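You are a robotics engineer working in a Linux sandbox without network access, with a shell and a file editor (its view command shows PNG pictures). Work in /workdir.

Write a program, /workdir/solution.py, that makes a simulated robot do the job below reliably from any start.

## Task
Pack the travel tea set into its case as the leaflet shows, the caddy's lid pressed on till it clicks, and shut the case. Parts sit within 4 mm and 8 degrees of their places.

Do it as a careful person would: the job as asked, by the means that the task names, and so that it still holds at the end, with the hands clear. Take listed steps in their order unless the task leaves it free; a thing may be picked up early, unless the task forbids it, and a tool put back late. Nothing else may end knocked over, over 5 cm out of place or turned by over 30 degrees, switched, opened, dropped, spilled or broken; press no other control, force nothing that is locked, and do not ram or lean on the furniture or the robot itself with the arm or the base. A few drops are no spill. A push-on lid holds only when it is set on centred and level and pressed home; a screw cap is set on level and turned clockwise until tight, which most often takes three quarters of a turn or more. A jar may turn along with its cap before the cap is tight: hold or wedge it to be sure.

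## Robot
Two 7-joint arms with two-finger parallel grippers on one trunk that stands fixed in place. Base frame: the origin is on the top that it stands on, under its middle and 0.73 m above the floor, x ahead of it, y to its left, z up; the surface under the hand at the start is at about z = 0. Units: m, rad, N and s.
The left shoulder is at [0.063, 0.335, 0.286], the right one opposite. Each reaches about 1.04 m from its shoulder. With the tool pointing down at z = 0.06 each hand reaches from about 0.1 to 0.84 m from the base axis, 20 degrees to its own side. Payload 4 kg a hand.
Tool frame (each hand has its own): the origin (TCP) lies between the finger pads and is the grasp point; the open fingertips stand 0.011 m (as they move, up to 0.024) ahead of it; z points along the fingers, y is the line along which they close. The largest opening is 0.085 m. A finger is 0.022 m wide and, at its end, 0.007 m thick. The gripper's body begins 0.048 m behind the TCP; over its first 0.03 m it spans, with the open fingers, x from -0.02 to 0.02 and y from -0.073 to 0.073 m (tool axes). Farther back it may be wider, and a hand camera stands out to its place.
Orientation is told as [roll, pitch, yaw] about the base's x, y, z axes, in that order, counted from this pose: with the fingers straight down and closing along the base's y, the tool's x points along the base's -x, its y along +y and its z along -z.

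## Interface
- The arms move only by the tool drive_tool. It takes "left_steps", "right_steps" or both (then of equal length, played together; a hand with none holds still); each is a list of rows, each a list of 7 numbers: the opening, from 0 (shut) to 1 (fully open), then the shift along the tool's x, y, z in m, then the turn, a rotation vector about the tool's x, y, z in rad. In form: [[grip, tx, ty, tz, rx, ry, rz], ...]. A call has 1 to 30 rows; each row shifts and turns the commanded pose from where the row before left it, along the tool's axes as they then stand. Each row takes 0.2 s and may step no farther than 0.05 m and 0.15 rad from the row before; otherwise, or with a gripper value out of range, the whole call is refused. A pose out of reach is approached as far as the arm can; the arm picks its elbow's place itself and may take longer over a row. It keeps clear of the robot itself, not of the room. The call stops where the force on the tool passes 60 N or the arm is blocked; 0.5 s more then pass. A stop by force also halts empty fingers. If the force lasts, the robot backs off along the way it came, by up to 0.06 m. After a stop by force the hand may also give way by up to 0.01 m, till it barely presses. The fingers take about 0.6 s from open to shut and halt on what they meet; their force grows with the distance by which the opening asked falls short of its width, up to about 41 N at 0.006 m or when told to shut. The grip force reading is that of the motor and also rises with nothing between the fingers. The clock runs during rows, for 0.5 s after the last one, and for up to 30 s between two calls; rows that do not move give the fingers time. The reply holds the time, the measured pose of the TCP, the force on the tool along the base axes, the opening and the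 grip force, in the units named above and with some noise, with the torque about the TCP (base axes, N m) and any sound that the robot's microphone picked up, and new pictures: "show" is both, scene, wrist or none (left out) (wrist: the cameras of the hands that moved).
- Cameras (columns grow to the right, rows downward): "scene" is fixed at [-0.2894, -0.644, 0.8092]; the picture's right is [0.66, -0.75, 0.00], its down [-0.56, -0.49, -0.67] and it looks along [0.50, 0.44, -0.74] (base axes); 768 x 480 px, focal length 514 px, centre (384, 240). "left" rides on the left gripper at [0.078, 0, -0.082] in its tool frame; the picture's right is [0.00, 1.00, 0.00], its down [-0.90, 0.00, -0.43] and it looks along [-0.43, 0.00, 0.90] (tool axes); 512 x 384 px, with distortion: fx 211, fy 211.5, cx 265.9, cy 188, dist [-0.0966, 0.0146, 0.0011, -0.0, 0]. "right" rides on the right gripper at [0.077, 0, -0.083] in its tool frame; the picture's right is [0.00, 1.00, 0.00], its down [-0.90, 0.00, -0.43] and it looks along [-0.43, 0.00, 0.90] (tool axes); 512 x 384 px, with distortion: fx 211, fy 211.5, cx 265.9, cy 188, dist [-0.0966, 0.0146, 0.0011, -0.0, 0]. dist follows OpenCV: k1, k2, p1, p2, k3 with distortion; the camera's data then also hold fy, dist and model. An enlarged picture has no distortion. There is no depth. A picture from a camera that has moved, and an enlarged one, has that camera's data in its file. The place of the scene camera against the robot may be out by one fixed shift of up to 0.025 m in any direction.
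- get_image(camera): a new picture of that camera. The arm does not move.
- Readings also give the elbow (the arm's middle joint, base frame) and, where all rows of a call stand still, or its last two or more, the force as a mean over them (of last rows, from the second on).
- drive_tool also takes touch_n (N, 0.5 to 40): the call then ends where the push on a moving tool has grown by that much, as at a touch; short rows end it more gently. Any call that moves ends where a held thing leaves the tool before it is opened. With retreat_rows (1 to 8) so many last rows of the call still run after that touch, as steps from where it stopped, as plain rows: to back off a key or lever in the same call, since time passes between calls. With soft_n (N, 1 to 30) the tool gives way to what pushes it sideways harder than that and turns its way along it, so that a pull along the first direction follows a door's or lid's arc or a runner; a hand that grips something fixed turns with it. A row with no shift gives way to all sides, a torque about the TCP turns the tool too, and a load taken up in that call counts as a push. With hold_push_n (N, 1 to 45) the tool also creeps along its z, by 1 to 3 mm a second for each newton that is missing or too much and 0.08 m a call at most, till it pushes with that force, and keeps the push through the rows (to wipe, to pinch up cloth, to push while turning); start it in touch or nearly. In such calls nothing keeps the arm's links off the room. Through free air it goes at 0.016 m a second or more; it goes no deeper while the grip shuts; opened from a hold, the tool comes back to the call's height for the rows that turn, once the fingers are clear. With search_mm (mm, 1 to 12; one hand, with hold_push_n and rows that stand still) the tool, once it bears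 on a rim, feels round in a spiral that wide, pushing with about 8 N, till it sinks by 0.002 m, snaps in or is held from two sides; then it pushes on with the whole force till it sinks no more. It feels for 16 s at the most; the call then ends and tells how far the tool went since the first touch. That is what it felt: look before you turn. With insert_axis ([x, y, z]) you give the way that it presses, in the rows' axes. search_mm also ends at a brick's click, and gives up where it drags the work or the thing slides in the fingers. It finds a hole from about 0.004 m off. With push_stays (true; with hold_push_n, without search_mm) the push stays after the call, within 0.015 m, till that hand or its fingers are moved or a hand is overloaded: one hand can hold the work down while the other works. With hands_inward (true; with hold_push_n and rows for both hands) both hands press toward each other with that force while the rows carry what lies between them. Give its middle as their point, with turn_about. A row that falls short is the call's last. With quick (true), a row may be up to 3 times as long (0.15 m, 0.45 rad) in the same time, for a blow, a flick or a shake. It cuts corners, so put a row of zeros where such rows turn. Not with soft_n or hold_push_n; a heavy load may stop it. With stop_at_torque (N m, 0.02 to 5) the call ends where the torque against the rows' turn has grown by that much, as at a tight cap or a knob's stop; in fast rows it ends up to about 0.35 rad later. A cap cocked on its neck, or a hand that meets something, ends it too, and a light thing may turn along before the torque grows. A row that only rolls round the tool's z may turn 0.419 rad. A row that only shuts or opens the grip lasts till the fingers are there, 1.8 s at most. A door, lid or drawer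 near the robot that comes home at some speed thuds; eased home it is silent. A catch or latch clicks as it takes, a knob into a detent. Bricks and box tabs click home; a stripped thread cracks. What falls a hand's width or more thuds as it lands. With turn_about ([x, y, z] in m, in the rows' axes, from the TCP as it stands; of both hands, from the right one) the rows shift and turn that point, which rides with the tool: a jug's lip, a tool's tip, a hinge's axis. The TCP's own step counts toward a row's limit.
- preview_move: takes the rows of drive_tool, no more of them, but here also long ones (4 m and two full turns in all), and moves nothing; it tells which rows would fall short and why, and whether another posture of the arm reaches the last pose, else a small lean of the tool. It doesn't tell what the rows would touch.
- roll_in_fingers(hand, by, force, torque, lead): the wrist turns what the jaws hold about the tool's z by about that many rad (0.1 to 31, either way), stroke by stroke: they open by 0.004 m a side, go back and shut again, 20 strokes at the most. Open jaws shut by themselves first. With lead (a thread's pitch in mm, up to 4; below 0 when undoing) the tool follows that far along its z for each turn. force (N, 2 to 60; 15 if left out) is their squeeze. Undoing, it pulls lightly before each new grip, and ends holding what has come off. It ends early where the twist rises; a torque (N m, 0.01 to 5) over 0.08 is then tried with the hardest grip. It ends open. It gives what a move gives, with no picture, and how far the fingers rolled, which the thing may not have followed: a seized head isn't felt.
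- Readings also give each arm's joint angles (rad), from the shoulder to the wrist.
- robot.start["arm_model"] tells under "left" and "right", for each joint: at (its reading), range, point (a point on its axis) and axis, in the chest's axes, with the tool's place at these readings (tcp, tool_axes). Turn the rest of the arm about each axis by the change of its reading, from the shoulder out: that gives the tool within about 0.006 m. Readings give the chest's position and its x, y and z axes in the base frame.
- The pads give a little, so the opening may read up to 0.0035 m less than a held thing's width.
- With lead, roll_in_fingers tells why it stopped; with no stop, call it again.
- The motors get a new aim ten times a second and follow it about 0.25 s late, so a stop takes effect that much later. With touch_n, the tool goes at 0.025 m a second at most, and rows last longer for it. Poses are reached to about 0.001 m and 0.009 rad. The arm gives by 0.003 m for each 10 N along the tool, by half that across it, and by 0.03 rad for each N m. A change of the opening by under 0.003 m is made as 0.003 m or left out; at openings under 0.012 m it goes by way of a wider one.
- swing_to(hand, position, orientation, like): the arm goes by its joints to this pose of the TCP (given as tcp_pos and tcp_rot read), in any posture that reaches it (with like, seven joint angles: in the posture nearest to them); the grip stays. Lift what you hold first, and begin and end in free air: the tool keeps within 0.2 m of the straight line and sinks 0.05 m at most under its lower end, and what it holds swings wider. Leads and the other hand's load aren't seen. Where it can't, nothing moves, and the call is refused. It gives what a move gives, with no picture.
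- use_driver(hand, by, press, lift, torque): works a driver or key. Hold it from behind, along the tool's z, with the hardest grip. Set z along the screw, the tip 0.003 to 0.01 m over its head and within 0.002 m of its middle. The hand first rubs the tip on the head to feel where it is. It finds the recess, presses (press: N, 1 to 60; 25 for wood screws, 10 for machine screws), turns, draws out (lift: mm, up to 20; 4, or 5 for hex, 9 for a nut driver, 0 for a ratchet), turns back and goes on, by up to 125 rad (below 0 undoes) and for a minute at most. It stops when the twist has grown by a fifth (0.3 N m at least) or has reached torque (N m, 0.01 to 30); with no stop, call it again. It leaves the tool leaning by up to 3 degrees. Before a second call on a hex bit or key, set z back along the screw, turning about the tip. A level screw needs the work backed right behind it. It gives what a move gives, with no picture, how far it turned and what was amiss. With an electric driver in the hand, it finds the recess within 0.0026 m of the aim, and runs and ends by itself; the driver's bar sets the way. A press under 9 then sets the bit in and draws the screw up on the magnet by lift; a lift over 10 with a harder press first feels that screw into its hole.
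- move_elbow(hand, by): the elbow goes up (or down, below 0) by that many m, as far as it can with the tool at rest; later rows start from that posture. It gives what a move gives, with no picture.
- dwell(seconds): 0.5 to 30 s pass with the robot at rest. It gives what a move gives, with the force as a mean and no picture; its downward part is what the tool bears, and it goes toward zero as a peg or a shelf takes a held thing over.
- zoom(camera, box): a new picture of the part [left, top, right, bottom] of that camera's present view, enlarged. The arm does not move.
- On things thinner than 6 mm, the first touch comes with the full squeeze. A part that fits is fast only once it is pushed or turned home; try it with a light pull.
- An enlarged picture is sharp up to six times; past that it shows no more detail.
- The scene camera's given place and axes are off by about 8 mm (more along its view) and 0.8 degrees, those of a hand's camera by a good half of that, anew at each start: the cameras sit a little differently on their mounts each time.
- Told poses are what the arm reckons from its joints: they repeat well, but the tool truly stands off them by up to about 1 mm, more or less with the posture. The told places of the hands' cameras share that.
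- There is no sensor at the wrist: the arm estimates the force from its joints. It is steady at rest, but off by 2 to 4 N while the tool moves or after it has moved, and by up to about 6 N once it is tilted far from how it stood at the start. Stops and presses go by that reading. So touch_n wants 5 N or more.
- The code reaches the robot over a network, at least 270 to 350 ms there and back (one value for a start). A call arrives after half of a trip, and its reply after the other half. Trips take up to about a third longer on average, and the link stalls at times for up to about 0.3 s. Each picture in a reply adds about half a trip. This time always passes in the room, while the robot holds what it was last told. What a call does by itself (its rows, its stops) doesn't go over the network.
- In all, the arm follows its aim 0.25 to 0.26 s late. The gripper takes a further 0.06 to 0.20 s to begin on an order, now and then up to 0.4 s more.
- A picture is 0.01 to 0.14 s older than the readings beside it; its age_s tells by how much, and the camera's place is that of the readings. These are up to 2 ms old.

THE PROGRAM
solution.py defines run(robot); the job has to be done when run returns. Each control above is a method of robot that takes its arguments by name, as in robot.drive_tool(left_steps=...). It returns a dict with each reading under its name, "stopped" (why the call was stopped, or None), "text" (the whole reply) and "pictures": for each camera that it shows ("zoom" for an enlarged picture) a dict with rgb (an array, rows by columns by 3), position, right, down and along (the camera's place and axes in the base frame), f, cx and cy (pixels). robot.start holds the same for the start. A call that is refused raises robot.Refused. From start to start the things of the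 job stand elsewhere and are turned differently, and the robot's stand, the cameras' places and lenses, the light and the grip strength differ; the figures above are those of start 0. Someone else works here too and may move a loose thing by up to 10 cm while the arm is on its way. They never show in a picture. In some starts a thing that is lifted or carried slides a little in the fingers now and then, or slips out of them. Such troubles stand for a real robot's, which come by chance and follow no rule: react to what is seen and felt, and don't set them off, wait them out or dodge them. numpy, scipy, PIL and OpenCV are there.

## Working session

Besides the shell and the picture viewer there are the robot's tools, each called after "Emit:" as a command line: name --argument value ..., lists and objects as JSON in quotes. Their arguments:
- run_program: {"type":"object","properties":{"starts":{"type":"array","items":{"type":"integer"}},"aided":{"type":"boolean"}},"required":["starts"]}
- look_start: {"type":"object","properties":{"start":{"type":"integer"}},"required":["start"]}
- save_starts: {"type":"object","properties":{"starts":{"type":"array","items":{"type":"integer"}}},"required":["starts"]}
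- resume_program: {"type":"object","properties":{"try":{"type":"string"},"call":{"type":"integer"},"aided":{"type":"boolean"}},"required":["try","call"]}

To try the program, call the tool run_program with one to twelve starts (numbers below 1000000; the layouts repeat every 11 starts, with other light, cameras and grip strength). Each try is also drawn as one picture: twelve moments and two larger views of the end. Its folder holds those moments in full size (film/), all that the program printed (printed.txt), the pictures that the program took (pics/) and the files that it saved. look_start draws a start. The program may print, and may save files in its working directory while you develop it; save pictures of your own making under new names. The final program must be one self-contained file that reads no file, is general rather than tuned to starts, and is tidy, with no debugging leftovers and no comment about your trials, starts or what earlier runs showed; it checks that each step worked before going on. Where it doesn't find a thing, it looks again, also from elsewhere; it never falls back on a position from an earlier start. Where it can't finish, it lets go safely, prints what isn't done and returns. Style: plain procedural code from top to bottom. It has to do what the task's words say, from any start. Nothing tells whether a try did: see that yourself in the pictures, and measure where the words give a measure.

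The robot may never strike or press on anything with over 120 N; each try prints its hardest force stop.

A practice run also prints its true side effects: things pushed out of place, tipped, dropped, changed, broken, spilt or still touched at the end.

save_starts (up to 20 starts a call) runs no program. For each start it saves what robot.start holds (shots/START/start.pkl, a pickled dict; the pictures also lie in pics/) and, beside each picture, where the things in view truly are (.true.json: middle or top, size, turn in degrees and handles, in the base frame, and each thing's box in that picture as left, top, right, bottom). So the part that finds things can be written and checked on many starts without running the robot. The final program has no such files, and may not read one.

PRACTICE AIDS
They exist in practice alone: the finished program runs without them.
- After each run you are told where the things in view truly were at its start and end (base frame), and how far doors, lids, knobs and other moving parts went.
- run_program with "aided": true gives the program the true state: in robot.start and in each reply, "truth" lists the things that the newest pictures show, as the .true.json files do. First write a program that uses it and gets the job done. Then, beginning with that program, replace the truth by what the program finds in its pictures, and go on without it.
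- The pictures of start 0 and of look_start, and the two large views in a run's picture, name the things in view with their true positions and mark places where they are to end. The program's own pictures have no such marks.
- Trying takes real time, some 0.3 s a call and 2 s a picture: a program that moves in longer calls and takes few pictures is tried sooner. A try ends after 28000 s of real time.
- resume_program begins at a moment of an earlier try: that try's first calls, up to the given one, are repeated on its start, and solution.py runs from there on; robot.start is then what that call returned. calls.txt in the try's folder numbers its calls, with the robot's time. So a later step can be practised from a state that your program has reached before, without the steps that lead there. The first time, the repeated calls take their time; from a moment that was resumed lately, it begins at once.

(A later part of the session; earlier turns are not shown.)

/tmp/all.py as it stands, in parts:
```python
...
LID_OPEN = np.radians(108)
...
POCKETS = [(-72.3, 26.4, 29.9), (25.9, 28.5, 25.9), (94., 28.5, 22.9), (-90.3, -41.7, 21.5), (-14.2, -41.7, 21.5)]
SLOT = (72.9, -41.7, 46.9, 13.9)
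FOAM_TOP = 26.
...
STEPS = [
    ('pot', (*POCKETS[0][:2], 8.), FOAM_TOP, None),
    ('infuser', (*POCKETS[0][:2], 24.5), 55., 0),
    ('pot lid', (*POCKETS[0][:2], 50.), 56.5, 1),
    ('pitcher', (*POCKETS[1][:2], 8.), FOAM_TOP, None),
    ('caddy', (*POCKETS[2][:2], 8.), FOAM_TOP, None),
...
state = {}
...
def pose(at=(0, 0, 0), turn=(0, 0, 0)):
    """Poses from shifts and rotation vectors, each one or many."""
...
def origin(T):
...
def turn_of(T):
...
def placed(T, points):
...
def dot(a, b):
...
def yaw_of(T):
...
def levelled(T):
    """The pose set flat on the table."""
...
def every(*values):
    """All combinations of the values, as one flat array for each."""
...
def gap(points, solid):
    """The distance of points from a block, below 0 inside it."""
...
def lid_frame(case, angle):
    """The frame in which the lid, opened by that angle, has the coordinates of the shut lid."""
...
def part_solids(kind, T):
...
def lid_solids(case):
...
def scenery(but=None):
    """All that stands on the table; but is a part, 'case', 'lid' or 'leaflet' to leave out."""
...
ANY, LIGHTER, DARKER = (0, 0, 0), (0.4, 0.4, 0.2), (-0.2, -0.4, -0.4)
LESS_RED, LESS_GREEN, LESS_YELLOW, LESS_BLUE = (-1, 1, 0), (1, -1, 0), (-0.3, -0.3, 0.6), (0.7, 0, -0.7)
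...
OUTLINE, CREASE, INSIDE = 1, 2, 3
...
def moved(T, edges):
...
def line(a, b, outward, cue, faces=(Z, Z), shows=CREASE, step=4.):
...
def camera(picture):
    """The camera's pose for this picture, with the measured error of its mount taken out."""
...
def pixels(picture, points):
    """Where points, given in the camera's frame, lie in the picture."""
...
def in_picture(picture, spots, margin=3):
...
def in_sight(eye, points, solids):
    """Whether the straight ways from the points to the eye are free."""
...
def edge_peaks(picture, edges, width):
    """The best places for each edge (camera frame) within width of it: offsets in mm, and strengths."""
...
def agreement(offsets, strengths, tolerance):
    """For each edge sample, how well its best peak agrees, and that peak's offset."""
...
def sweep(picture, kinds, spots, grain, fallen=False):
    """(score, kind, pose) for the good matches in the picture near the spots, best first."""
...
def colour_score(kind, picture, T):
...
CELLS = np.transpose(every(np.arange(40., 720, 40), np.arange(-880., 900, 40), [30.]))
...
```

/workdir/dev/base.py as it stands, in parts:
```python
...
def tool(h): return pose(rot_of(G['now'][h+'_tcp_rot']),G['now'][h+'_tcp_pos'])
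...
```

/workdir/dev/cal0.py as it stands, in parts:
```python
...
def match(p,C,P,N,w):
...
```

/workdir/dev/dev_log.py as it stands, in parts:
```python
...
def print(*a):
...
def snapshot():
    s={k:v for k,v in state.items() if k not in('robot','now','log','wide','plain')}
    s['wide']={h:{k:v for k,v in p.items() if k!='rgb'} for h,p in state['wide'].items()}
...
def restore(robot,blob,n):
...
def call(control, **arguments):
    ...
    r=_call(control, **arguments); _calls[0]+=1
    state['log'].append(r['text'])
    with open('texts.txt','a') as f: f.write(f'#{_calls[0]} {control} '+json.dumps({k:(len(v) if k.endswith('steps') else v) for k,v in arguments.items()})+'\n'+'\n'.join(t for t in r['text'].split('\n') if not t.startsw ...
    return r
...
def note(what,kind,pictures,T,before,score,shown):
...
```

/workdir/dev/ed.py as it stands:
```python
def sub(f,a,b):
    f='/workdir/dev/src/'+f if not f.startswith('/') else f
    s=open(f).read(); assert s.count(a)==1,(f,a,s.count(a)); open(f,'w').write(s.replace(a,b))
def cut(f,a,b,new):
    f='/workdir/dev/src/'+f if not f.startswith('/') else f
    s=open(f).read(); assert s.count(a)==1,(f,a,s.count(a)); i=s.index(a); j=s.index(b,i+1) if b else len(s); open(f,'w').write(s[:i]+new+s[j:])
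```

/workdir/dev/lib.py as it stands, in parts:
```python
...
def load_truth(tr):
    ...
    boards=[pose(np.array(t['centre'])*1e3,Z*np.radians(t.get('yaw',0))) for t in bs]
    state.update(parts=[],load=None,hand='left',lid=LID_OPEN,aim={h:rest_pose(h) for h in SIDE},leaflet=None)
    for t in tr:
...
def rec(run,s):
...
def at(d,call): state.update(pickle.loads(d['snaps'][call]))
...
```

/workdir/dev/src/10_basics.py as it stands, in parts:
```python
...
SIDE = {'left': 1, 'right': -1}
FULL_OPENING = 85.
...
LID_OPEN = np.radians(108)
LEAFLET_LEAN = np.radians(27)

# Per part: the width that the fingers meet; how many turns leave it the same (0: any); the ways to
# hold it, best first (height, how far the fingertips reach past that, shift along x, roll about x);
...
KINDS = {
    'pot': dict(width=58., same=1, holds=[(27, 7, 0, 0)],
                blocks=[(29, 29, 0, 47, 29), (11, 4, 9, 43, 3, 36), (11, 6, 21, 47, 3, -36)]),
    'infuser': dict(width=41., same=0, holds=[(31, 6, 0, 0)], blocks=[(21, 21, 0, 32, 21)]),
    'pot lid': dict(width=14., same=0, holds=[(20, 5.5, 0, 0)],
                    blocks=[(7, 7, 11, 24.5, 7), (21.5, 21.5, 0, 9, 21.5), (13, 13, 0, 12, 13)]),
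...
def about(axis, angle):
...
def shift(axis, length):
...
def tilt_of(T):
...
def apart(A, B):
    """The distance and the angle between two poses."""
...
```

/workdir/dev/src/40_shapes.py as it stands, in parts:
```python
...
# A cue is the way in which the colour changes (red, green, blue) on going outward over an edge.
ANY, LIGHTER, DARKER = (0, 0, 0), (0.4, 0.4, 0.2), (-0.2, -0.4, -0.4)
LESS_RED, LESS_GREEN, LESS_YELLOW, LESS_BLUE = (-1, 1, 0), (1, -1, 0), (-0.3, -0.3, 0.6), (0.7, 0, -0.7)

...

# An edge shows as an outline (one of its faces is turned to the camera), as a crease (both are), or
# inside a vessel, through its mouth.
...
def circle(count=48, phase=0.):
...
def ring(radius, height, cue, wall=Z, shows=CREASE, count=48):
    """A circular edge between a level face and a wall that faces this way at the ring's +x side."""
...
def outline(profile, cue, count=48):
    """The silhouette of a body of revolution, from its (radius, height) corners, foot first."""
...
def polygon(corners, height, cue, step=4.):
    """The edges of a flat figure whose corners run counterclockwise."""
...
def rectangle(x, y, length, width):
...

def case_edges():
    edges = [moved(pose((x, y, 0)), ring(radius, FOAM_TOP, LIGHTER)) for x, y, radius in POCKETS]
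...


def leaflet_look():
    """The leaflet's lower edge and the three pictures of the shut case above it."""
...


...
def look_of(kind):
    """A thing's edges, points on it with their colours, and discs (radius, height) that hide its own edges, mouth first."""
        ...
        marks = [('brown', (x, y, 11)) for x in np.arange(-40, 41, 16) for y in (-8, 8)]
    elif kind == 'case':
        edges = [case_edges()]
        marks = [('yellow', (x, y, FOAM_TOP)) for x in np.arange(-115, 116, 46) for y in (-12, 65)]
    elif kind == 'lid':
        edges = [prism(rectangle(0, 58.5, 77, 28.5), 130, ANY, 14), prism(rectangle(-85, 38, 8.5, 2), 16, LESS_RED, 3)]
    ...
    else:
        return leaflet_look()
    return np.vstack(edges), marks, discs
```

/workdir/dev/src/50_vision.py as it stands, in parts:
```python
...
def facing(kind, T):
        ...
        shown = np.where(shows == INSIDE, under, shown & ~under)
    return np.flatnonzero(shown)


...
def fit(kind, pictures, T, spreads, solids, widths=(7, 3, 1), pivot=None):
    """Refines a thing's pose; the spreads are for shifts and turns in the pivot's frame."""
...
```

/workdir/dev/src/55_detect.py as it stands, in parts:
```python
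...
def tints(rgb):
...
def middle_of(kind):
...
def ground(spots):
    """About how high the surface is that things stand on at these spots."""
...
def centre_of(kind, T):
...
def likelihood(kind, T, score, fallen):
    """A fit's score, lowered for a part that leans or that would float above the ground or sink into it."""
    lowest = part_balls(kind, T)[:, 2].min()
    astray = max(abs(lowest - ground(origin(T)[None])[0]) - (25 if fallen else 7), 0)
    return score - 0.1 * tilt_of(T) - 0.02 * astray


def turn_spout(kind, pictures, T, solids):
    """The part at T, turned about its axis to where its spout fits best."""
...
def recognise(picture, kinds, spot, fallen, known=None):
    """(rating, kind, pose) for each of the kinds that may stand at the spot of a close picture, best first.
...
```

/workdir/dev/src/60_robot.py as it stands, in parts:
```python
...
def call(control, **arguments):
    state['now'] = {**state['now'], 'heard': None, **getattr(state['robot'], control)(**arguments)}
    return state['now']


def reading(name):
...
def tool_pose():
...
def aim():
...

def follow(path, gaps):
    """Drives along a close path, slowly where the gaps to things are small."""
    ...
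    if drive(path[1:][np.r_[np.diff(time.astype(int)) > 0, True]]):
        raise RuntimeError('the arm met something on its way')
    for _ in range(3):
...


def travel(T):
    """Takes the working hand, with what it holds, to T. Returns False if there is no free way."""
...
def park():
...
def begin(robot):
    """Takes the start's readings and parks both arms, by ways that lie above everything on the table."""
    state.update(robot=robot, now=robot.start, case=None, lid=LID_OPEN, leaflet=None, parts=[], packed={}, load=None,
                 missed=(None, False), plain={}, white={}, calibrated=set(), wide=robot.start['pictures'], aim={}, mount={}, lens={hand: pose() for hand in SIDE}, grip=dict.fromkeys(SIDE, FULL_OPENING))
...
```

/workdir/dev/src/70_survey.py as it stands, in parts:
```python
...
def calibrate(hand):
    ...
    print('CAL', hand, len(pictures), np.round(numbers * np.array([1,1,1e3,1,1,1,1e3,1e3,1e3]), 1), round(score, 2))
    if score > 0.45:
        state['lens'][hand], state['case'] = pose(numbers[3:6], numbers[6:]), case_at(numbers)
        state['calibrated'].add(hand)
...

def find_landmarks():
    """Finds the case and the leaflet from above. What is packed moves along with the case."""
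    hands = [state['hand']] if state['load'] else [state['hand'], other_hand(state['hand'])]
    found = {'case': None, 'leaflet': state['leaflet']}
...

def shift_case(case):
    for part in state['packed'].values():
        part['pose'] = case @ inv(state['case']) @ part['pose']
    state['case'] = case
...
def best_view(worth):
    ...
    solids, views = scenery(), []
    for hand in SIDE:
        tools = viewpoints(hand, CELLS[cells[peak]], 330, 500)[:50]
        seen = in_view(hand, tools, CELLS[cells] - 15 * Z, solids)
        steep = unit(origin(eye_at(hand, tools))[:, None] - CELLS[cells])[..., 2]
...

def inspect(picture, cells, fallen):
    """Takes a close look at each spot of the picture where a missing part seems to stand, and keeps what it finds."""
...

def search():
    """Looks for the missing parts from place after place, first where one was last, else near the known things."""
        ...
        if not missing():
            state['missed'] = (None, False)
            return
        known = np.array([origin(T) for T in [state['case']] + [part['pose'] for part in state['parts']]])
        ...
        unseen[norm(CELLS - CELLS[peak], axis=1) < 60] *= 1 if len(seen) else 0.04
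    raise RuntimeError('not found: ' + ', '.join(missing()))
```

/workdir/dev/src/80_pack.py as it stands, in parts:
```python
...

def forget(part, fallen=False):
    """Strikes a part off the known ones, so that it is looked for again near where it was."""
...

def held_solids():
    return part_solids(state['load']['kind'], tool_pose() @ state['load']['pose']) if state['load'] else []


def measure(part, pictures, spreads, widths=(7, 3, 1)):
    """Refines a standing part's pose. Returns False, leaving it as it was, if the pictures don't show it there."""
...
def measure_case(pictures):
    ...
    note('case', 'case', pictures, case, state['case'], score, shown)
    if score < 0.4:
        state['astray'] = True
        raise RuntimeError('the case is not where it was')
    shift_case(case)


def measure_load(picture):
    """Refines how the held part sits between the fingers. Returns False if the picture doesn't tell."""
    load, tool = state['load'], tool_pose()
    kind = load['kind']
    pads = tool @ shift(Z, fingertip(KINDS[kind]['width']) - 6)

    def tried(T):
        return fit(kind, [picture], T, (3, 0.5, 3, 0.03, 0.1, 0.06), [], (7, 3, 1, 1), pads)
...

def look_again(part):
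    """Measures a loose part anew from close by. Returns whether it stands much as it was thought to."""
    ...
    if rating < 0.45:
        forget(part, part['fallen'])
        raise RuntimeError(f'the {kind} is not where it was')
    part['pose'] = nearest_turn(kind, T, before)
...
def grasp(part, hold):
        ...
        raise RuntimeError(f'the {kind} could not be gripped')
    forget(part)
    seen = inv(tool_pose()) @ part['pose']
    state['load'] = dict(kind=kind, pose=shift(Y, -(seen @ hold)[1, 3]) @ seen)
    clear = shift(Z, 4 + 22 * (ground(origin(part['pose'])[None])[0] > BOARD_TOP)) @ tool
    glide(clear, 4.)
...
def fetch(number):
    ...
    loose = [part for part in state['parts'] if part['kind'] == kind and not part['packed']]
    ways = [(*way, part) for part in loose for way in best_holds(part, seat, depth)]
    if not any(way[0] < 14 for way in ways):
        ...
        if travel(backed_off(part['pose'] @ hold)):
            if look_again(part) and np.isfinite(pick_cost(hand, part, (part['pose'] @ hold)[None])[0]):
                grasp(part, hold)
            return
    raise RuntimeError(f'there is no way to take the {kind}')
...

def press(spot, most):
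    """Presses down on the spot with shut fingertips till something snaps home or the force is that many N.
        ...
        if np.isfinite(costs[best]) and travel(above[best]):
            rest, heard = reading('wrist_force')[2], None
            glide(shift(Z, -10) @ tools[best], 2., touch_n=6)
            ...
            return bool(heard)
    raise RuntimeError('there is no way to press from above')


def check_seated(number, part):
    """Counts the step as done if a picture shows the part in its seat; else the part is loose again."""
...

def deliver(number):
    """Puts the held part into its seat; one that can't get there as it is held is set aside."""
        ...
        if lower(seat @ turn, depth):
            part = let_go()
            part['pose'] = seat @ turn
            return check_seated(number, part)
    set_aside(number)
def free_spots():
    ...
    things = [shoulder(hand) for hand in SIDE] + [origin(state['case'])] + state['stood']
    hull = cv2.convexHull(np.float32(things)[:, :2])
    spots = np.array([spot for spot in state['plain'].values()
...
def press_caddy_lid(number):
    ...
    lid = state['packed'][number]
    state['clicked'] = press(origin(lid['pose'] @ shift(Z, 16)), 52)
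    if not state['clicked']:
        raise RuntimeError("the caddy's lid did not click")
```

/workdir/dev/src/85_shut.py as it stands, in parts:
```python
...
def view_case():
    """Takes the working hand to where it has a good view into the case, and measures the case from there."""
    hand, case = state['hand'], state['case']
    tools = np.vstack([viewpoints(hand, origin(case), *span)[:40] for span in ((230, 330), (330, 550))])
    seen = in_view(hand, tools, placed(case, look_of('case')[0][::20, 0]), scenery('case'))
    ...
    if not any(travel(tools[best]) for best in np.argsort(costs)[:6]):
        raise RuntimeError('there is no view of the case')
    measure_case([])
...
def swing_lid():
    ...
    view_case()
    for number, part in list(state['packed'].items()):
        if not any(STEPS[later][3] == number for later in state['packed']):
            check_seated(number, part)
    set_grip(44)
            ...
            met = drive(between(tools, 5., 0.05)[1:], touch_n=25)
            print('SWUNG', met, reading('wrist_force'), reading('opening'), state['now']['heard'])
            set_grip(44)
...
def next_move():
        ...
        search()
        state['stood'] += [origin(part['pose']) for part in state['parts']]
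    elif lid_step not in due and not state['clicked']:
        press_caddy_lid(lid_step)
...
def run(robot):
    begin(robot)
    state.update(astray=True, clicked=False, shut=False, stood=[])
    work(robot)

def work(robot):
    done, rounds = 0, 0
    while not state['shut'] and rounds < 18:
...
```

View /workdir/pics/a.png

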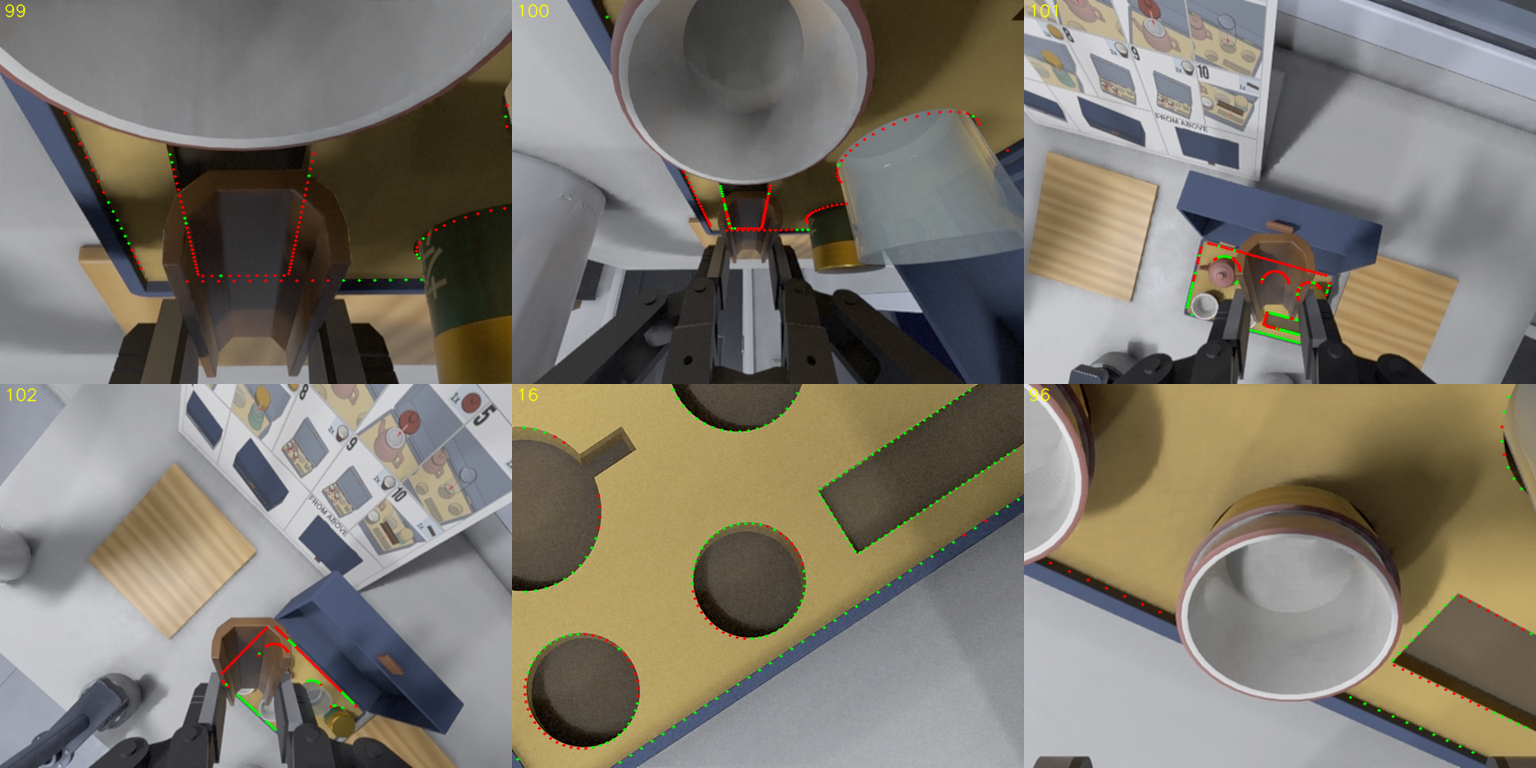

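```bash
cd /workdir; ls -l --time-style=full-iso solution.py runs/017_start3/ runs/017_start0/ | cut -c24-; grep -v "measure\|again\|bias\|case case\|load " runs/017_start0/log.txt | cut -c1-150; head -c 600 runs/017_start3/calls.txt
```

```text
t 88048 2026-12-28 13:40:40.585401880 +0000 solution.py



t     3487 1970-01-01 00:00:00.000000000 +0000 calls.txt
t     4096 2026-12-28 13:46:18.074094996 +0000 film
t  1479964 1970-01-01 00:00:00.000000000 +0000 film.png
t     5734 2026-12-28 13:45:55.110093898 +0000 log.txt
t 20534925 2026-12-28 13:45:55.110093898 +0000 out.pkl
t     4096 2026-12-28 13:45:48.797602872 +0000 pics
t     1149 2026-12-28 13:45:55.110093898 +0000 printed.txt
t    88048 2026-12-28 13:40:59.259820177 +0000 solution.py
t    55077 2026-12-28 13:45:54.681003548 +0000 texts.txt



t    10859 1970-01-01 00:00:00.000000000 +0000 calls.txt
t     4096 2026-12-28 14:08:28.850158616 +0000 film
t  1485726 1970-01-01 00:00:00.000000000 +0000 film.png
t    11686 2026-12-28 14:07:43.798156462 +0000 log.txt
t 49564525 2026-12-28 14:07:43.790156461 +0000 out.pkl
t    16384 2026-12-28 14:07:28.917794119 +0000 pics
t      695 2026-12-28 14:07:43.798156462 +0000 printed.txt
t    88048 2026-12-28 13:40:59.558577832 +0000 solution.py
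t   172731 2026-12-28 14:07:42.633507277 +0000 texts.txt
   locate leaflet #10 pic [1] [397.7 166.7   3.5] [ -1.    1.  -90.3] score 0.83 shown 1.00
   locate case #16 pic [3] [ 216.6 -221.9    0.7] [  0.    0.8 -89.7] score 0.65 shown 0.97
CAL right 5 [ 0.8 -1.4  6.1  0.1  0.1  0.9 -2.   0.6 -4.2] 0.62
CAL left 5 [ 0.6 -0.3 -2.6 -2.1  7.1  3.8 -0.5  0.2 -5.8] 0.71
VIEW left [  99. -105.  403.] [ 120. -160.   30.] 87 ['pot', 'infuser', 'pot lid', 'pitcher', 'caddy', 'caddy lid', 'cup', 'scoop']
   found? pot #48 pic [15] [243.5 -15.7   1.8] [  8.3   3.8 -72.4] score 0.80 shown 0.72
   found? pitcher #49 pic [16] [82.3 14.8  8.6] [  7.9  14.  -38.2] score 0.35 shown 0.46
   found? scoop #50 pic [17] [160.5  10.5   7.4] [  -4.8   -0.3 -179.2] score 0.48 shown 0.44
   found? pitcher #51 pic [18] [233.1 -75.7  10.4] [  15.6   -5.8 -131.9] score 0.28 shown 0.40
   found? pitcher #52 pic [19] [272.4 -72.7  -4.3] [  1.6   2.1 -26.7] score 0.22 shown 0.39
   found? pot lid #53 pic [20] [ 171.8 -133.5   16.7] [-0.8  2.2 -0.1] score 0.80 shown 0.39
   found? infuser #54 pic [21] [ 72.  -27.6   1.9] [ 7.1 -0.6 -0. ] score 0.34 shown 0.38
   found? pot lid #55 pic [22] [ 172.3 -208.8   17.8] [3.5 3.5 1. ] score 0.77 shown 0.38
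   found? pot lid #57 pic [24] [224.7  99.4   5.6] [-2.1 -0.   0.8] score 0.76 shown 0.69
   found? infuser #58 pic [25] [236.3 199.8   7.3] [0.2 0.  0.2] score 0.89 shown 0.68
   found? cup #59 pic [26] [136.   86.9   9.8] [ 0.2  0.1 -1.8] score 0.91 shown 0.43
   found? scoop #60 pic [27] [160.5  16.9   9.2] [13.5  2.6  0.2] score 0.43 shown 0.41
   found? scoop #61 pic [28] [306.9  10.7   5.7] [-0.6  2.2  0.3] score 0.33 shown 0.41
   found? pitcher #62 pic [29] [230.7 -73.    4.5] [-11.   -8.7 127.5] score 0.23 shown 0.39
   found? pitcher #63 pic [30] [282.2 -73.    5.7] [-2.4 -9.  55.5] score 0.31 shown 0.36
   found? caddy lid #65 pic [32] [ 231.  -585.3    6.7] [ 1.4  0.4 -1.9] score 0.88 shown 0.92
   found? cup #66 pic [33] [ 156.7 -456.6    9.4] [ 0.1 -0.1 -4.5] score 0.83 shown 0.88
   found? cup #67 pic [34] [ 227.6 -429.     9.3] [ 0.1  0.1 -3.2] score 0.85 shown 0.85
   found? pitcher #68 pic [35] [ 317.  -426.8    7.6] [  0.1   0.  -33. ] score 0.69 shown 0.49
   found? pot lid #69 pic [36] [ 106.3 -524.9    6.2] [-2.  27.6  0.3] score 0.23 shown 0.43
   found? scoop #70 pic [37] [ 163.  -406.5    6.8] [-28.4  -7.9   2. ] score 0.42 shown 0.43
   found? pot lid #71 pic [38] [ 107.1 -522.8    6.1] [13.3 19.7 -0.2] score 0.27 shown 0.39
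   found? scoop #72 pic [39] [ 115.7 -554.3    3.7] [-7.5 -6.  51.6] score 0.28 shown 0.36
VIEW left [157. 276. 391.] [200. 200.  30.] 109 ['caddy', 'cup', 'scoop']
   found? cup #76 pic [41] [126.1 177.8   8.5] [-0.1  0.1 -0. ] score 0.91 shown 0.77
   found? scoop #77 pic [42] [160.4 202.4   7.5] [ 17.2  13.9 177.9] score 0.44 shown 0.41
   found? scoop #78 pic [43] [306.5 207.4   0.5] [11.8 -7.3  1.9] score 0.25 shown 0.37
   found? scoop #80 pic [45] [168.7 201.5   1.3] [-8.3  0.8  0. ] score 0.45 shown 0.38
   found? scoop #82 pic [47] [306.1 201.6   2.5] [-8.8 -5.3  0.4] score 0.40 shown 0.37
VIEW right [ 257. -539.  401.] [ 280. -600.   30.] 164 ['caddy', 'scoop']
   found? caddy #87 pic [49] [ 351.9 -538.4    5.8] [-0.3 -0.3 -4. ] score 0.73 shown 0.82
   found? scoop #88 pic [50] [ 306.6 -598.     6.6] [-6.9  1.4 -0. ] score 0.37 shown 0.40
VIEW right [  81. -514.  393.] [  80. -480.   30.] 34 ['scoop']
   found? scoop #94 pic [55] [ 105.6 -550.1    5.2] [-10.1 -13.8  67.8] score 0.77 shown 0.66
FETCH pot left 3.3 8
LOWER #115 pot drop 0.0 left 0.7 False [0.3 0.  0.7] [-0.9  1.2  1.6]
SEATED pot [-0.1  0.4  0.1] [-0.2 -0.2  0.2]
FETCH infuser right 5.6 0
LOWER #142 infuser drop 5.0 left 0.6 False [-0.9 -0.4  5.6] [-0.9 -0.2  2.1]
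SEATED infuser [ 0.2 -0.6  0.5] [-0.3  0.4  0. ]
FETCH pot lid right 1.2 2
LOWER #164 pot lid drop 0.0 left 0.4 False [-0.2  0.4  0.4] [-1.   0.1  1.2]
SEATED pot lid [ 0.1  0.7 -0.8] [2.  2.6 0. ]
FETCH pitcher right 12.5 8
done 3 False False t 333.1 calls 177 pics 73
1 1.0 s drive_tool
2 5.9 s drive_tool
3 7.4 s drive_tool
4 11.2 s drive_tool
5 15.2 s drive_tool
6 18.3 s drive_tool
7 21.2 s drive_tool
8 22.9 s drive_tool
9 23.4 s zoom
10 29.9 s zoom
11 33.3 s drive_tool
12 35.3 s drive_tool
13 38.4 s drive_tool
14 40.1 s drive_tool
15 40.5 s zoom
16 44.7 s zoom
17 47.6 s drive_tool
18 48.0 s zoom
19 53.8 s drive_tool
20 58.2 s drive_tool
21 58.7 s zoom
22 62.1 s drive_tool
23 62.6 s zoom
24 68.5 s drive_tool
25 71.3 s move_elbow
26 71.7 s zoom
27 74.5 s drive_tool
28 74.9 s zoom
29 78.5 s drive_tool
30 81.2 s drive_tool
31 84.3 s drive_tool
32 87.4 s drive
```

```bash
cd /workdir/dev; cat > t2.py <<'P'
from lib import *
G={}
for out,reach,span,nm in ((X,125,62*Y,'+x'),(-X,125,62*Y,'-x'),(Y,72,115*X,'+y'),(-Y,72,115*X,'-y')):
    for tag,r,h,cue,faces,shows in (('foam',0,26,LESS_YELLOW,(Z,-out),CREASE),('inner top outl',0,30,LESS_YELLOW,(Z,-out),OUTLINE),('inner top crease',0,30,LIGHTER,(Z,-out),CREASE),('outer top',5,30,LIGHTER,(Z,out),OUTLINE),('outer foot',5,0,LIGHTER,(-Z,out),OUTLINE)):
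        m=(reach+r)*out+h*Z;G[tag,nm]=line(m-span,m+span,out,cue,faces,shows,5)
R={}
for s in (3,0):
    d=rec('017',s)
    for n in d['notes']:
        if n['what']=='case' and n['score']>.6:
            state.update(pickle.loads(n['state']))
            for i in n['pics']:
                p=d['pics'][i];T=inv(camera(p))@n['T']
                for k,e in G.items():
                    sight=origin(inv(T))-e[:,0];e=e[(dot(e[:,3],sight)>0)*1+(dot(e[:,4],sight)>0)==e[:,6,0]]
                    e=e[in_picture(p,pixels(p,placed(T,e[:,0])))]
                    if len(e)<4: continue
                    e=e[in_sight(origin(camera(p)),placed(n['T'],e[:,0]),scenery('case')+p['fingers'])]
                    if len(e)<4: continue
                    a,o,st,px=edge_peaks(p,moved(T,e),3);w,m=agreement(o,st,np.full(len(o),1.5))
                    R.setdefault(k,[]).append((np.median(m),w.mean()))
for k,v in sorted(R.items()): v=np.array(v);print(k,len(v),np.percentile(v[:,0],[20,50,80]),v[:,1].mean().round(2))
P
python t2.py
```

```text
('foam', '+x') 8 [0.2  0.43 0.66] 0.85
('foam', '+y') 15 [0.04 0.16 0.3 ] 0.91
('foam', '-x') 14 [-0.17  0.11  0.64] 0.58
('foam', '-y') 19 [-0.05  0.52  1.02] 0.64
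('inner top crease', '+x') 7 [-0.47 -0.44 -0.27] 0.86
('inner top crease', '+y') 15 [-0.31 -0.15  0.13] 0.6
('inner top crease', '-x') 14 [-0.32  0.18  0.34] 0.8
('inner top crease', '-y') 19 [-0.47 -0.21 -0.05] 0.81
('inner top outl', '+x') 4 [0.06 0.09 0.12] 0.98
('inner top outl', '+y') 6 [-0.03  0.16  0.29] 0.97
('inner top outl', '-x') 2 [0.09 0.19 0.29] 0.97
('outer foot', '+x') 4 [-0.36 -0.32 -0.3 ] 0.96
('outer foot', '+y') 3 [-0.16  0.88  0.9 ] 0.8
('outer foot', '-x') 2 [-0.33 -0.26 -0.19] 0.97
('outer top', '+x') 7 [-0.72 -0.63 -0.4 ] 0.87
('outer top', '+y') 14 [0.81 0.96 1.13] 0.75
('outer top', '-x') 13 [-0.52 -0.12  0.16] 0.78
('outer top', '-y') 18 [-0.81 -0.47 -0.21] 0.79
```

```bash
cd /workdir/dev; cat > t3.py <<'P'
from lib import *
for s in (3,):
    d=rec('017',s)
    for n in d['notes']:
        if n['what']=='case':
            state.update(pickle.loads(n['state']));ps=[d['pics'][i] for i in n['pics']];tool=ps[0]['tool']
            held=part_solids(state['load']['kind'],tool@state['load']['pose'])
            T,sc,sh=fit('case',ps,levelled(n['before']),(4,4,1,.003,.003,.02),scenery('case')+held)
            D=inv(n['T'])@T;print(len(state['packed']),'%.2f -> %.2f shown %.2f'%(n['score'],sc,sh),origin(D),np.degrees(turn_of(D)))
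P
python - <<'P'
from ed import *
cut('40_shapes.py',"def case_edges():","def leaflet_look",'''def case_look():
    """The rims of the foam's pockets and the case's walls, with marks on the foam and in the open lid."""
    edges = [moved(pose((x, y, 0)), ring(radius, FOAM_TOP, LIGHTER)) for x, y, radius in POCKETS]
    edges = [edges[0][3:-2], *edges[1:], polygon(rectangle(*SLOT), FOAM_TOP, LIGHTER, 3)]
    for out, reach, span in ((X, 125, 62 * Y), (-X, 125, 62 * Y), (-Y, 72, 115 * X), (Y, 72, 115 * X)):
        lines = [(0.2, FOAM_TOP, DARKER, (Z, -out), CREASE), (0, 30, LESS_YELLOW, (Z, -out), OUTLINE)]
        if out[1] < 1:
            lines += [(4.5, 30, LIGHTER, (Z, out), OUTLINE), (4.7, 0, LIGHTER, (-Z, out), OUTLINE)]
        for farther, height, *rest in lines:
            middle = (reach + farther) * out + height * Z
            edges.append(line(middle - span, middle + span, out, *rest, 5))
    marks = [('yellow', (x, y, FOAM_TOP)) for x, y in ((-52, -60), (-52, -35), (-112, -8), (-30, -8), (18, -18),
                                                       (18, -62), (62, -12), (110, -12), (70, -64))]
    marks += [('blue', point) for point in placed(lid_frame(pose(), LID_OPEN), np.transpose(every((-90, 0, 90), (-50, 0), [60])))]
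    return np.vstack(edges), marks, []


''')
cut('40_shapes.py',"    elif kind == 'case':\n","    elif kind == 'lid':","")
sub('40_shapes.py',"        return leaflet_look()","        return case_look() if kind == 'case' else leaflet_look()")
sub('40_shapes.py',"ANY, LIGHTER, DARKER = (0, 0, 0), (0.4, 0.4, 0.2), (-0.2, -0.4, -0.4)\nLESS_RED, LESS_GREEN, LESS_YELLOW, LESS_BLUE = (-1, 1, 0), (1, -1, 0), (-0.3, -0.3, 0.6), (0.7, 0, -0.7)","ANY, LIGHTER, DARKER = (0, 0, 0), (0.4, 0.4, 0.2), (-0.2, -0.4, -0.4)\nLESS_RED, LESS_YELLOW, DULLER = (-1, 1, 0), (-0.3, -0.3, 0.6), (-0.5, -0.5, 0.2)")
sub('40_shapes.py',"(0.2, FOAM_TOP, DARKER,","(0.2, FOAM_TOP, DULLER,")
sub('50_vision.py',"    return np.flatnonzero(shown)","""    for number in state['packed'] if kind == 'case' else ():
        shown &= gap(edges[:, 0], part_solids(STEPS[number][0], pose(STEPS[number][1]))[0]) > 2
    return np.flatnonzero(shown)""")
sub('80_pack.py',"np.float32(things)[:, :2]","np.float32([thing[:2] for thing in things])")
sub('lib.py' if 0 else '/workdir/dev/lib.py',"state.update(parts=[],load=None,","state.update(parts=[],packed={},load=None,")
P
python t3.py; cat > t2.py <<'P'
from lib import *
d=rec('017',3)
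for i in [0,2,101,102,103,104,105]:
    p=d['pics'][i];at(d,p['call']-1);C=state['case'];o=[]
    for sc,_,T in sweep(p,['case'],CELLS,2.4)[:2]:
        F,score,shown=fit('case',[p],T,(8,8,3,.01,.01,.04),lid_solids(T)+([] if not state['load'] else part_solids('scoop',p['tool']@state['load']['pose'])),(14,7,3,2))
        o.append((round(float(sc),2),round(float(score),2),round(shown,2),round(float(colour_score('case',p,F)),2),origin(F).round(),round(float(np.degrees(yaw_of(F))))))
    print(i,o)
P
python t2.py
```

```text
0 0.71 -> 0.87 shown 0.59 [ 0.22 -0.11 -0.46] [ 0.02 -0.03  0.01]
1 0.80 -> 0.92 shown 0.79 [-0.16  0.14  0.23] [0.18 0.08 0.01]
2 0.75 -> 0.93 shown 0.61 [-0.08 -0.01 -0.22] [ 0.04  0.13 -0.05]
3 0.75 -> 0.93 shown 0.53 [ 0.12 -0.11 -0.28] [-0.18  0.09 -0.05]
4 0.70 -> 0.89 shown 0.59 [-0.11 -0.37 -0.11] [-0.16  0.08  0.08]
5 0.74 -> 0.90 shown 0.49 [-0.08 -0.13 -0.14] [-0.24  0.04  0.06]
6 0.67 -> 0.90 shown 0.69 [ 0.36 -0.2  -0.44] [ 0.11 -0.18  0.06]
7 0.60 -> 0.88 shown 0.59 [ 0.25 -0.11 -0.4 ] [ 0.04 -0.01 -0.22]
8 0.69 -> 0.85 shown 0.74 [-0.16 -0.26 -0.26] [-0.07 -0.02  0.11]
9 0.75 -> 0.93 shown 0.57 [ 0.69 -0.23 -0.99] [-0.14 -0.14 -0.18]
10 0.36 -> 0.87 shown 0.18 [ 0.51  0.06 -0.02] [0.08 0.13 0.2 ]Traceback (most recent call last):
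  File "/workdir/dev/t2.py", line 5, in <module>
    for sc,_,T in sweep(p,['case'],CELLS,2.4)[:2]:
                  ~~~~~^^^^^^^^^^^^^^^^^^^^^^
  File "/tmp/all.py", line 934, in sweep
    maps = np.pad(np.concatenate([edge_maps(picture), colour_maps(picture)]), ((0, 0), (pad, pad), (pad, pad)))
                                                      ~~~~~~~~~~~^^^^^^^^^
  File "/tmp/all.py", line 858, in colour_maps
    tint = tints(picture['rgb']) - state['white'][picture['hand']]
                                   ~~~~~~~~~~~~~~^^^^^^^^^^^^^^^^^
KeyError: 'left'
```

```bash
cd /workdir/dev; sed -i "s/at(d,p\['call'\]-1)/at(d,p['call'])/" t2.py; python t2.py
```

```text
0 [(0.26, 0.9, 0.42, 0.33, array([ 265., -240.,   -5.]), -88)]
2 [(0.9, 0.76, 1.0, 0.93, array([ 266., -238.,    0.]), -88), (0.89, 0.76, 1.0, 0.93, array([ 266., -238.,    0.]), -88)]
101 [(0.33, 0.83, 0.5, 0.53, array([ 265., -237.,    0.]), -88), (0.31, 0.42, 0.45, 0.57, array([ 332., -455.,    5.]), -90)]
102 [(0.26, 0.44, 0.37, 0.27, array([ 263., -179.,    2.]), -88), (0.25, 0.6, 0.3, 0.34, array([ 264., -196.,    2.]), -88)]
103 []
104 [(0.27, 0.17, 0.39, 0.48, array([ 319., -244.,   -2.]), -71), (0.25, 0.14, 0.35, 0.41, array([ 318., -247.,    0.]), -77)]
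105 [(0.35, 0.52, 0.9, 0.41, array([ 264., -237.,    0.]), 92), (0.35, 0.52, 0.9, 0.41, array([ 264., -237.,    0.]), 92)]
```

```bash
cd /workdir/dev; python - <<'P'
from ed import *
# ---- robot
sub('60_robot.py',"""    state['now'] = {**state['now'], 'heard': None, **getattr(state['robot'], control)(**arguments)}
    return state['now']""","""    reply = getattr(state['robot'], control)(**arguments)
    state['now'] = {**state['now'], **reply}
    state['sounds'] += str(reply.get('heard') or '') + ' '
    return reply""")
cut('60_robot.py',"        raise RuntimeError('the arm met something on its way')","def travel(","""        state['astray'] = True
        raise RuntimeError('the arm met something on its way')
    if np.dot(apart(tool_pose(), aim()), (1 / 2.5, 1 / 0.04)) > 1.3:
        drive(aim()[None])
        distance, angle = apart(tool_pose(), aim())
        print('OFF', distance, angle, reading('joint angles'))
        state['aim'][state['hand']] = tool_pose() if distance > 2 or angle > 0.025 else aim()
        if distance > 8 or angle > 0.06:
            raise RuntimeError('the arm fell short of its aim')


""")
cut('60_robot.py',"    state.update(robot=robot","    for hand in SIDE:\n        state['hand'] = hand\n        state['aim']","""    state.update(robot=robot, now=robot.start, wide=robot.start['pictures'], sounds='', aim={}, mount={},
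                 grip=dict.fromkeys(SIDE, FULL_OPENING), lens={hand: pose() for hand in SIDE}, white={},
                 calibrated=set(), case=None, lid=LID_OPEN, leaflet=None, sighting={}, astray=True, parts=[],
                 missed=(None, False), plain={}, stood=[], load=None, packed={}, clicked=False, shut=False)
""")
# ---- survey
cut('70_survey.py',"    if score > 0.45:\n        state['lens']","def shift_case",'''    if score < 0.55:
        state['astray'] = True
        raise RuntimeError('the case is not where it was')
    state['lens'][hand], state['case'] = pose(numbers[3:6], numbers[6:]), case_at(numbers)
    state['calibrated'].add(hand)
    if state['leaflet'] is not None:
        state['leaflet'] = levelled(fit_landmark('leaflet', state['sighting']['leaflet'], state['leaflet'])[0])


def case_views(*spans):
    """Tool poses of the working hand with a view into the case from these spans of distance, best first."""
    hand, case = state['hand'], state['case']
    tools = np.vstack([viewpoints(hand, origin(case), *span)[:40] for span in spans])
    seen = in_view(hand, tools, placed(case, look_of('case')[0][::20, 0]), scenery('case'))
    return tools[np.argsort(0.05 * detour(hand, tools) + apart(tools, case)[0] / 1000 - seen.mean(1))]


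def overviews():
    """Hands and tool poses for wide pictures of the table, first of where the case was."""
    hands = [state['hand']] + ([] if state['load'] else [other_hand(state['hand'])])
    views = [] if state['case'] is None else [(hands[0], T) for T in case_views((420, 620))[:12:4]]
    for places, hand in product(([(-0.3, 310)], [(-0.8, 330), (-0.3, 450), (0.4, 330), (-0.3, 220), (-0.8, 200)]), hands):
        views += [(hand, high_pose(hand, SIDE[hand] * heading, radius) @ about(Y, 0.3)) for heading, radius in places]
    return views


def wide_look():
    """A picture of all that the working hand's camera sees; the first one tells how it shows grey."""
    picture = look(placed(eye_at(state['hand'], aim()), np.array([(-400., -340, 400), (400, 100, 400)])))
    tint = tints(picture['rgb'])[picture['rgb'][..., 1] > 40]
    state['white'].setdefault(state['hand'], np.median(tint[norm(tint, axis=1) < 0.3], axis=0))
    return picture


def fit_landmark(kind, picture, T):
    solids = held_solids() + (lid_solids(T) if kind == 'case' else [])
    return fit(kind, [picture], T, (8, 8, 3, 0.01, 0.01, 0.04), solids, (14, 7, 3, 2))


def locate(kind, picture):
    """The pose of the case or of the leaflet, if the picture and a closer one show it."""
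    for _, _, T in [match for match in sweep(picture, [kind], CELLS, 2.4) if match[0] > 0.38][:2]:
        close = look(around(kind, T, 25))
        T, score, shown = fit_landmark(kind, close, T)
        note('locate', kind, [close], T, pose(), score, shown)
        if score > 0.6 and shown > 0.6 and colour_score(kind, close, T) > (0.55 if kind == 'case' else 0.7):
            state['sighting'][kind] = close
            return levelled(T)
    return None


def find_landmarks():
    """Finds the case and the leaflet from above."""
    found = {'case': None, 'leaflet': state['leaflet']}
    travel(shift(Z, max(250 - aim()[2, 3], 0)) @ aim())
    for hand, T in overviews():
        wanted = [kind for kind in found if found[kind] is None]
        if wanted or hand not in state['white']:
            take_hand(hand)
            if travel(T):
                picture = wide_look()
                found.update({kind: locate(kind, picture) for kind in wanted})
    if found['case'] is None:
        raise RuntimeError('the case is not to be seen')
    shift_case(found['case'])
    state.update(leaflet=found['leaflet'], astray=False)


''')
sub('70_survey.py',"def shift_case(case):\n",'def shift_case(case):\n    """Takes a new pose for the case; what is packed moves along."""\n')
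cut('70_survey.py',"def inspect(","def search(",'''def is_new(kind, T):
    """Whether a part at T would be neither a known part nor an empty pocket that looks like it."""
    centre, spot = centre_of(kind, T), origin(inv(state['case']) @ T)
    solids = [solid for part in state['parts'] for solid in part_solids(part['kind'], part['pose'])
              if not (part['packed'] and centre[2] > centre_of(part['kind'], part['pose'])[2] + 6)]
    return (clearance(centre[None], 0., solids + lid_solids(state['case']) + stand_solids()) > 6
            and not any(kind == like and norm(spot - rim) < 6 for like, rim in LOOKALIKES))


def inspect(picture, cells, fallen):
    """Takes a close look at each spot of the picture where a missing part seems to stand, and keeps what it finds."""
    tried = []
    for score, kind, T in sweep(picture, missing(), CELLS[cells], 1., fallen):
        spot = centre_of(kind, T)
        if score < 0.36 or len(tried) == 8:
            break
        if (kind not in missing() or any(norm((spot - other)[:2]) < 28 for other in tried) or not is_new(kind, T)
                or not fallen and clearance(spot[None], 0., case_solids()) < 14
                or not in_sight(origin(camera(picture)), spot[None], lid_solids(state['case']))[0]):
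            continue
        tried.append(spot)
        close = look(spot + 62 * circle(8))
        for rating, kind, T in recognise(close, list(KINDS), spot, fallen)[:1]:
            note('found?', kind, [close], T, pose(), rating, score)
            if rating > 0.55 and kind in missing() and is_new(kind, T):
                state['parts'].append(dict(kind=kind, pose=T, packed=False, fallen=fallen))


''')
sub('70_survey.py',"    raise RuntimeError('not found: '","    state['missed'] = (last, True)\n    raise RuntimeError('not found: '")
sub('70_survey.py',"            state['missed'] = (None, False)\n","            state['stood'] += [origin(part['pose']) for part in state['parts']]\n")
sub('40_shapes.py',"# An edge shows as","""# Where in the case the rim of an empty pocket looks like a part's outline.
LOOKALIKES = [('pot', (*POCKETS[0][:2], 0)), ('scoop', (*SLOT[:2], 11))] + [('pot lid', (x, y, 17)) for x, y, _ in POCKETS[2:]]

# An edge shows as""")
sub('55_detect.py',"""    lowest = part_balls(kind, T)[:, 2].min()
    astray = max(abs(lowest - ground(origin(T)[None])[0]) - (25 if fallen else 7), 0)
    return score - 0.1 * tilt_of(T) - 0.02 * astray""","""    height = part_balls(kind, T)[:, 2].min() - ground(origin(T)[None])[0]
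    return score - 0.1 * tilt_of(T) - 0.02 * abs(height - np.clip(height, *((-14, 40) if fallen else (-7, 7))))""")
# ---- pack
cut('80_pack.py',"def forget(","def measure(",'''def forget(part):
    """Strikes a part off the known ones; if it is missed, it is looked for near where it was."""
    state['parts'] = [other for other in state['parts'] if other is not part]
    state['missed'] = (origin(part['pose']), part['fallen'])


''')
sub('60_robot.py',"def follow(path","""def held_solids():
    return part_solids(state['load']['kind'], tool_pose() @ state['load']['pose']) if state['load'] else []


def follow(path""")
sub('80_pack.py',"    if score < 0.4:\n        state['astray']","    if score < 0.62:\n        state['astray']")
sub('80_pack.py',"        forget(part, part['fallen'])\n        raise RuntimeError(f'the {kind} is not","        forget(part)\n        raise RuntimeError(f'the {kind} is not")
sub('80_pack.py',"        forget(part, part['fallen'])\n        raise RuntimeError(f'the {kind} could","        forget(part)\n        raise RuntimeError(f'the {kind} could")
sub('80_pack.py',"4 + 22 * (ground","4 + 30 * (ground")
sub('80_pack.py',"""    ways = [(*way, part) for part in loose for way in best_holds(part, seat, depth)]""","""    loose = [part for part in loose if part['fallen']] or loose
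    ways = [(*way, part) for part in loose for way in best_holds(part, seat, depth)]""")
sub('80_pack.py',"""            if look_again(part) and np.isfinite(pick_cost(hand, part, (part['pose'] @ hold)[None])[0]):
                grasp(part, hold)
            return""","""            unchanged = look_again(part)
            if is_seated(number, part) and not part.get('cocked'):
                part['packed'], state['packed'][number] = True, part
            elif unchanged and np.isfinite(pick_cost(hand, part, (part['pose'] @ hold)[None])[0]):
                grasp(part, hold)
            return""")
cut('80_pack.py',"def check_seated(","def deliver(",'''def unpack(number):
    """Counts a step as still to do, and its part as lying loose."""
    state['packed'].pop(number).update(packed=False, fallen=True)


def check_seated(number):
    """Makes sure from a picture that the step's part stands in its seat."""
    part = state['packed'][number]
    kind, picture = part['kind'], look(around(part['kind'], part['pose'], 30))
    seen = measure(part, [picture], (1.5, 1.5, 2, 0.03, 0.03, 0.05))
    if seen and kind == 'pitcher':
        part['pose'] = turn_spout(kind, [picture], part['pose'], scenery(part))
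    if not (seen and is_seated(number, part)):
        unpack(number)
        raise RuntimeError(f'the {kind} does not seem to sit in its place')


''')
sub('80_pack.py',"def look_again(",'''def is_seated(number, part):
    kind = part['kind']
    seat = nearest_turn(kind, state['case'] @ pose(STEPS[number][1]), part['pose'])
    distance, angle = apart(part['pose'] @ middle_of(kind), seat @ middle_of(kind))
    if distance < 30: print('SEATED', kind, np.round(origin(inv(seat) @ part['pose']), 1), np.round(np.degrees(turn_of(inv(seat) @ part['pose'])), 1))
    return distance < 3.5 and angle < 0.12


def look_again(''')
sub('80_pack.py',"""            part = let_go()
            part['pose'] = seat @ turn
            return check_seated(number, part)""","""            state['packed'][number] = let_go()
            state['packed'][number].update(pose=seat @ turn, packed=True)
            return check_seated(number)""")
cut('80_pack.py',"            rest, heard = reading","    raise RuntimeError('there is no way to press","""            rest, state['sounds'] = reading('wrist_force')[2], ''
            glide(shift(Z, -10) @ tools[best], 2., touch_n=6)
            for _ in range(20):
                print('PRESS', np.round(origin(tool_pose()) - origin(tools[best]), 1), reading('wrist_force'), state['sounds'])
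                if clicked() or reading('wrist_force')[2] - rest > most or glide(shift(Z, -1.5) @ aim(), 1.):
                    break
            glide(shift(Z, 25) @ above[best], 6.)
            return clicked()
""")
sub('80_pack.py',"def press(spot","""def clicked():
    return 'snap' in state['sounds'] or 'click' in state['sounds']


def press(spot""")
sub('80_pack.py',"""    state['clicked'] = press(origin(lid['pose'] @ shift(Z, 16)), 52)
    if not state['clicked']:
""","""    state['clicked'] = press(origin(lid['pose'] @ shift(Z, 16)), 52)
    if not state['clicked']:
        lid['cocked'] = True
        unpack(number)
""")
# ---- shut
cut('85_shut.py',"    hand, case = state['hand'], state['case']\n    tools = np.vstack","        raise RuntimeError('there is no view","    if not any(travel(T) for T in case_views((230, 330), (330, 550))[:6]):\n")
sub('85_shut.py',"""    for number, part in list(state['packed'].items()):
        if not any(STEPS[later][3] == number for later in state['packed']):
            check_seated(number, part)""","""    for number in set(state['packed']) - {step[3] for step in STEPS}:
        check_seated(number)""")
sub('85_shut.py',"state['now']['heard'])","state['sounds'][-30:])")
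sub('85_shut.py',"        find_landmarks()\n        state['astray'] = False\n","        find_landmarks()\n")
sub('85_shut.py',"        state['stood'] += [origin(part['pose']) for part in state['parts']]\n","")
sub('85_shut.py',"    state.update(astray=True, clicked=False, shut=False, stood=[])\n","")
cut('85_shut.py',"    done, rounds = 0, 0",None,"""    done, patience = 0, PATIENCE
    while not state['shut'] and patience > 0:
        try:
            next_move()
            patience -= 1
        except (RuntimeError, robot.Refused) as hitch:
            print('HITCH #%d' % _calls[0], hitch)
            patience -= 4
        if len(state['packed']) > done:
            done, patience = len(state['packed']), PATIENCE
    park()


""")
sub('10_basics.py',"LEAFLET_LEAN = np.radians(27)\n","LEAFLET_LEAN = np.radians(27)\nPATIENCE = 36\n")
s=open('dev_log.py').read()
s=s.replace("('robot','now','log','wide','plain')}","('robot','now','log','wide','sighting')};s['sighting']={}").replace("state['log'].append(r['text'])\n    ","")
open('dev_log.py','w').write(s)
P
cat > res.sh <<'P'
#!/bin/bash
# usage: res.sh run start call [extra python]  -> solution.py that resumes from that snapshot
cd /workdir/dev
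python - "$@" <<'Q'
import sys,pickle,base64
run,s,n=sys.argv[1:4];d=pickle.load(open(f'/workdir/runs/{run}_start{s}/out.pkl','rb'))
b=base64.b64encode(d['snaps'][int(n)]).decode();extra=sys.argv[4] if len(sys.argv)>4 else 'pass'
open('dev_res.py','w').write(f'''
def run(robot):
    state.update(sounds='',plain={{}},sighting={{}})
    restore(robot,{b!r},{n}); state['aim'][state['hand']]=state['aim'][state['hand']] if apart(aim(),tool_pose())[0]<2.5 else tool_pose()
    {extra}
    work(robot)
''')
Q
./build.sh dev_log.py dev_res.py dev_run2.py
P
chmod +x res.sh; ./res.sh 017 3 347; sed -n 345,350p ../runs/017_start3/calls.txt; python -m pyflakes ../solution.py | head
```

```text
1868 lines
345 628.7 s drive_tool
346 634.0 s drive_tool
347 637.5 s drive_tool
348 638.0 s zoom
349 638.6 s zoom
350 643.4 s drive_tool
python3.13: No module named pyflakes
```

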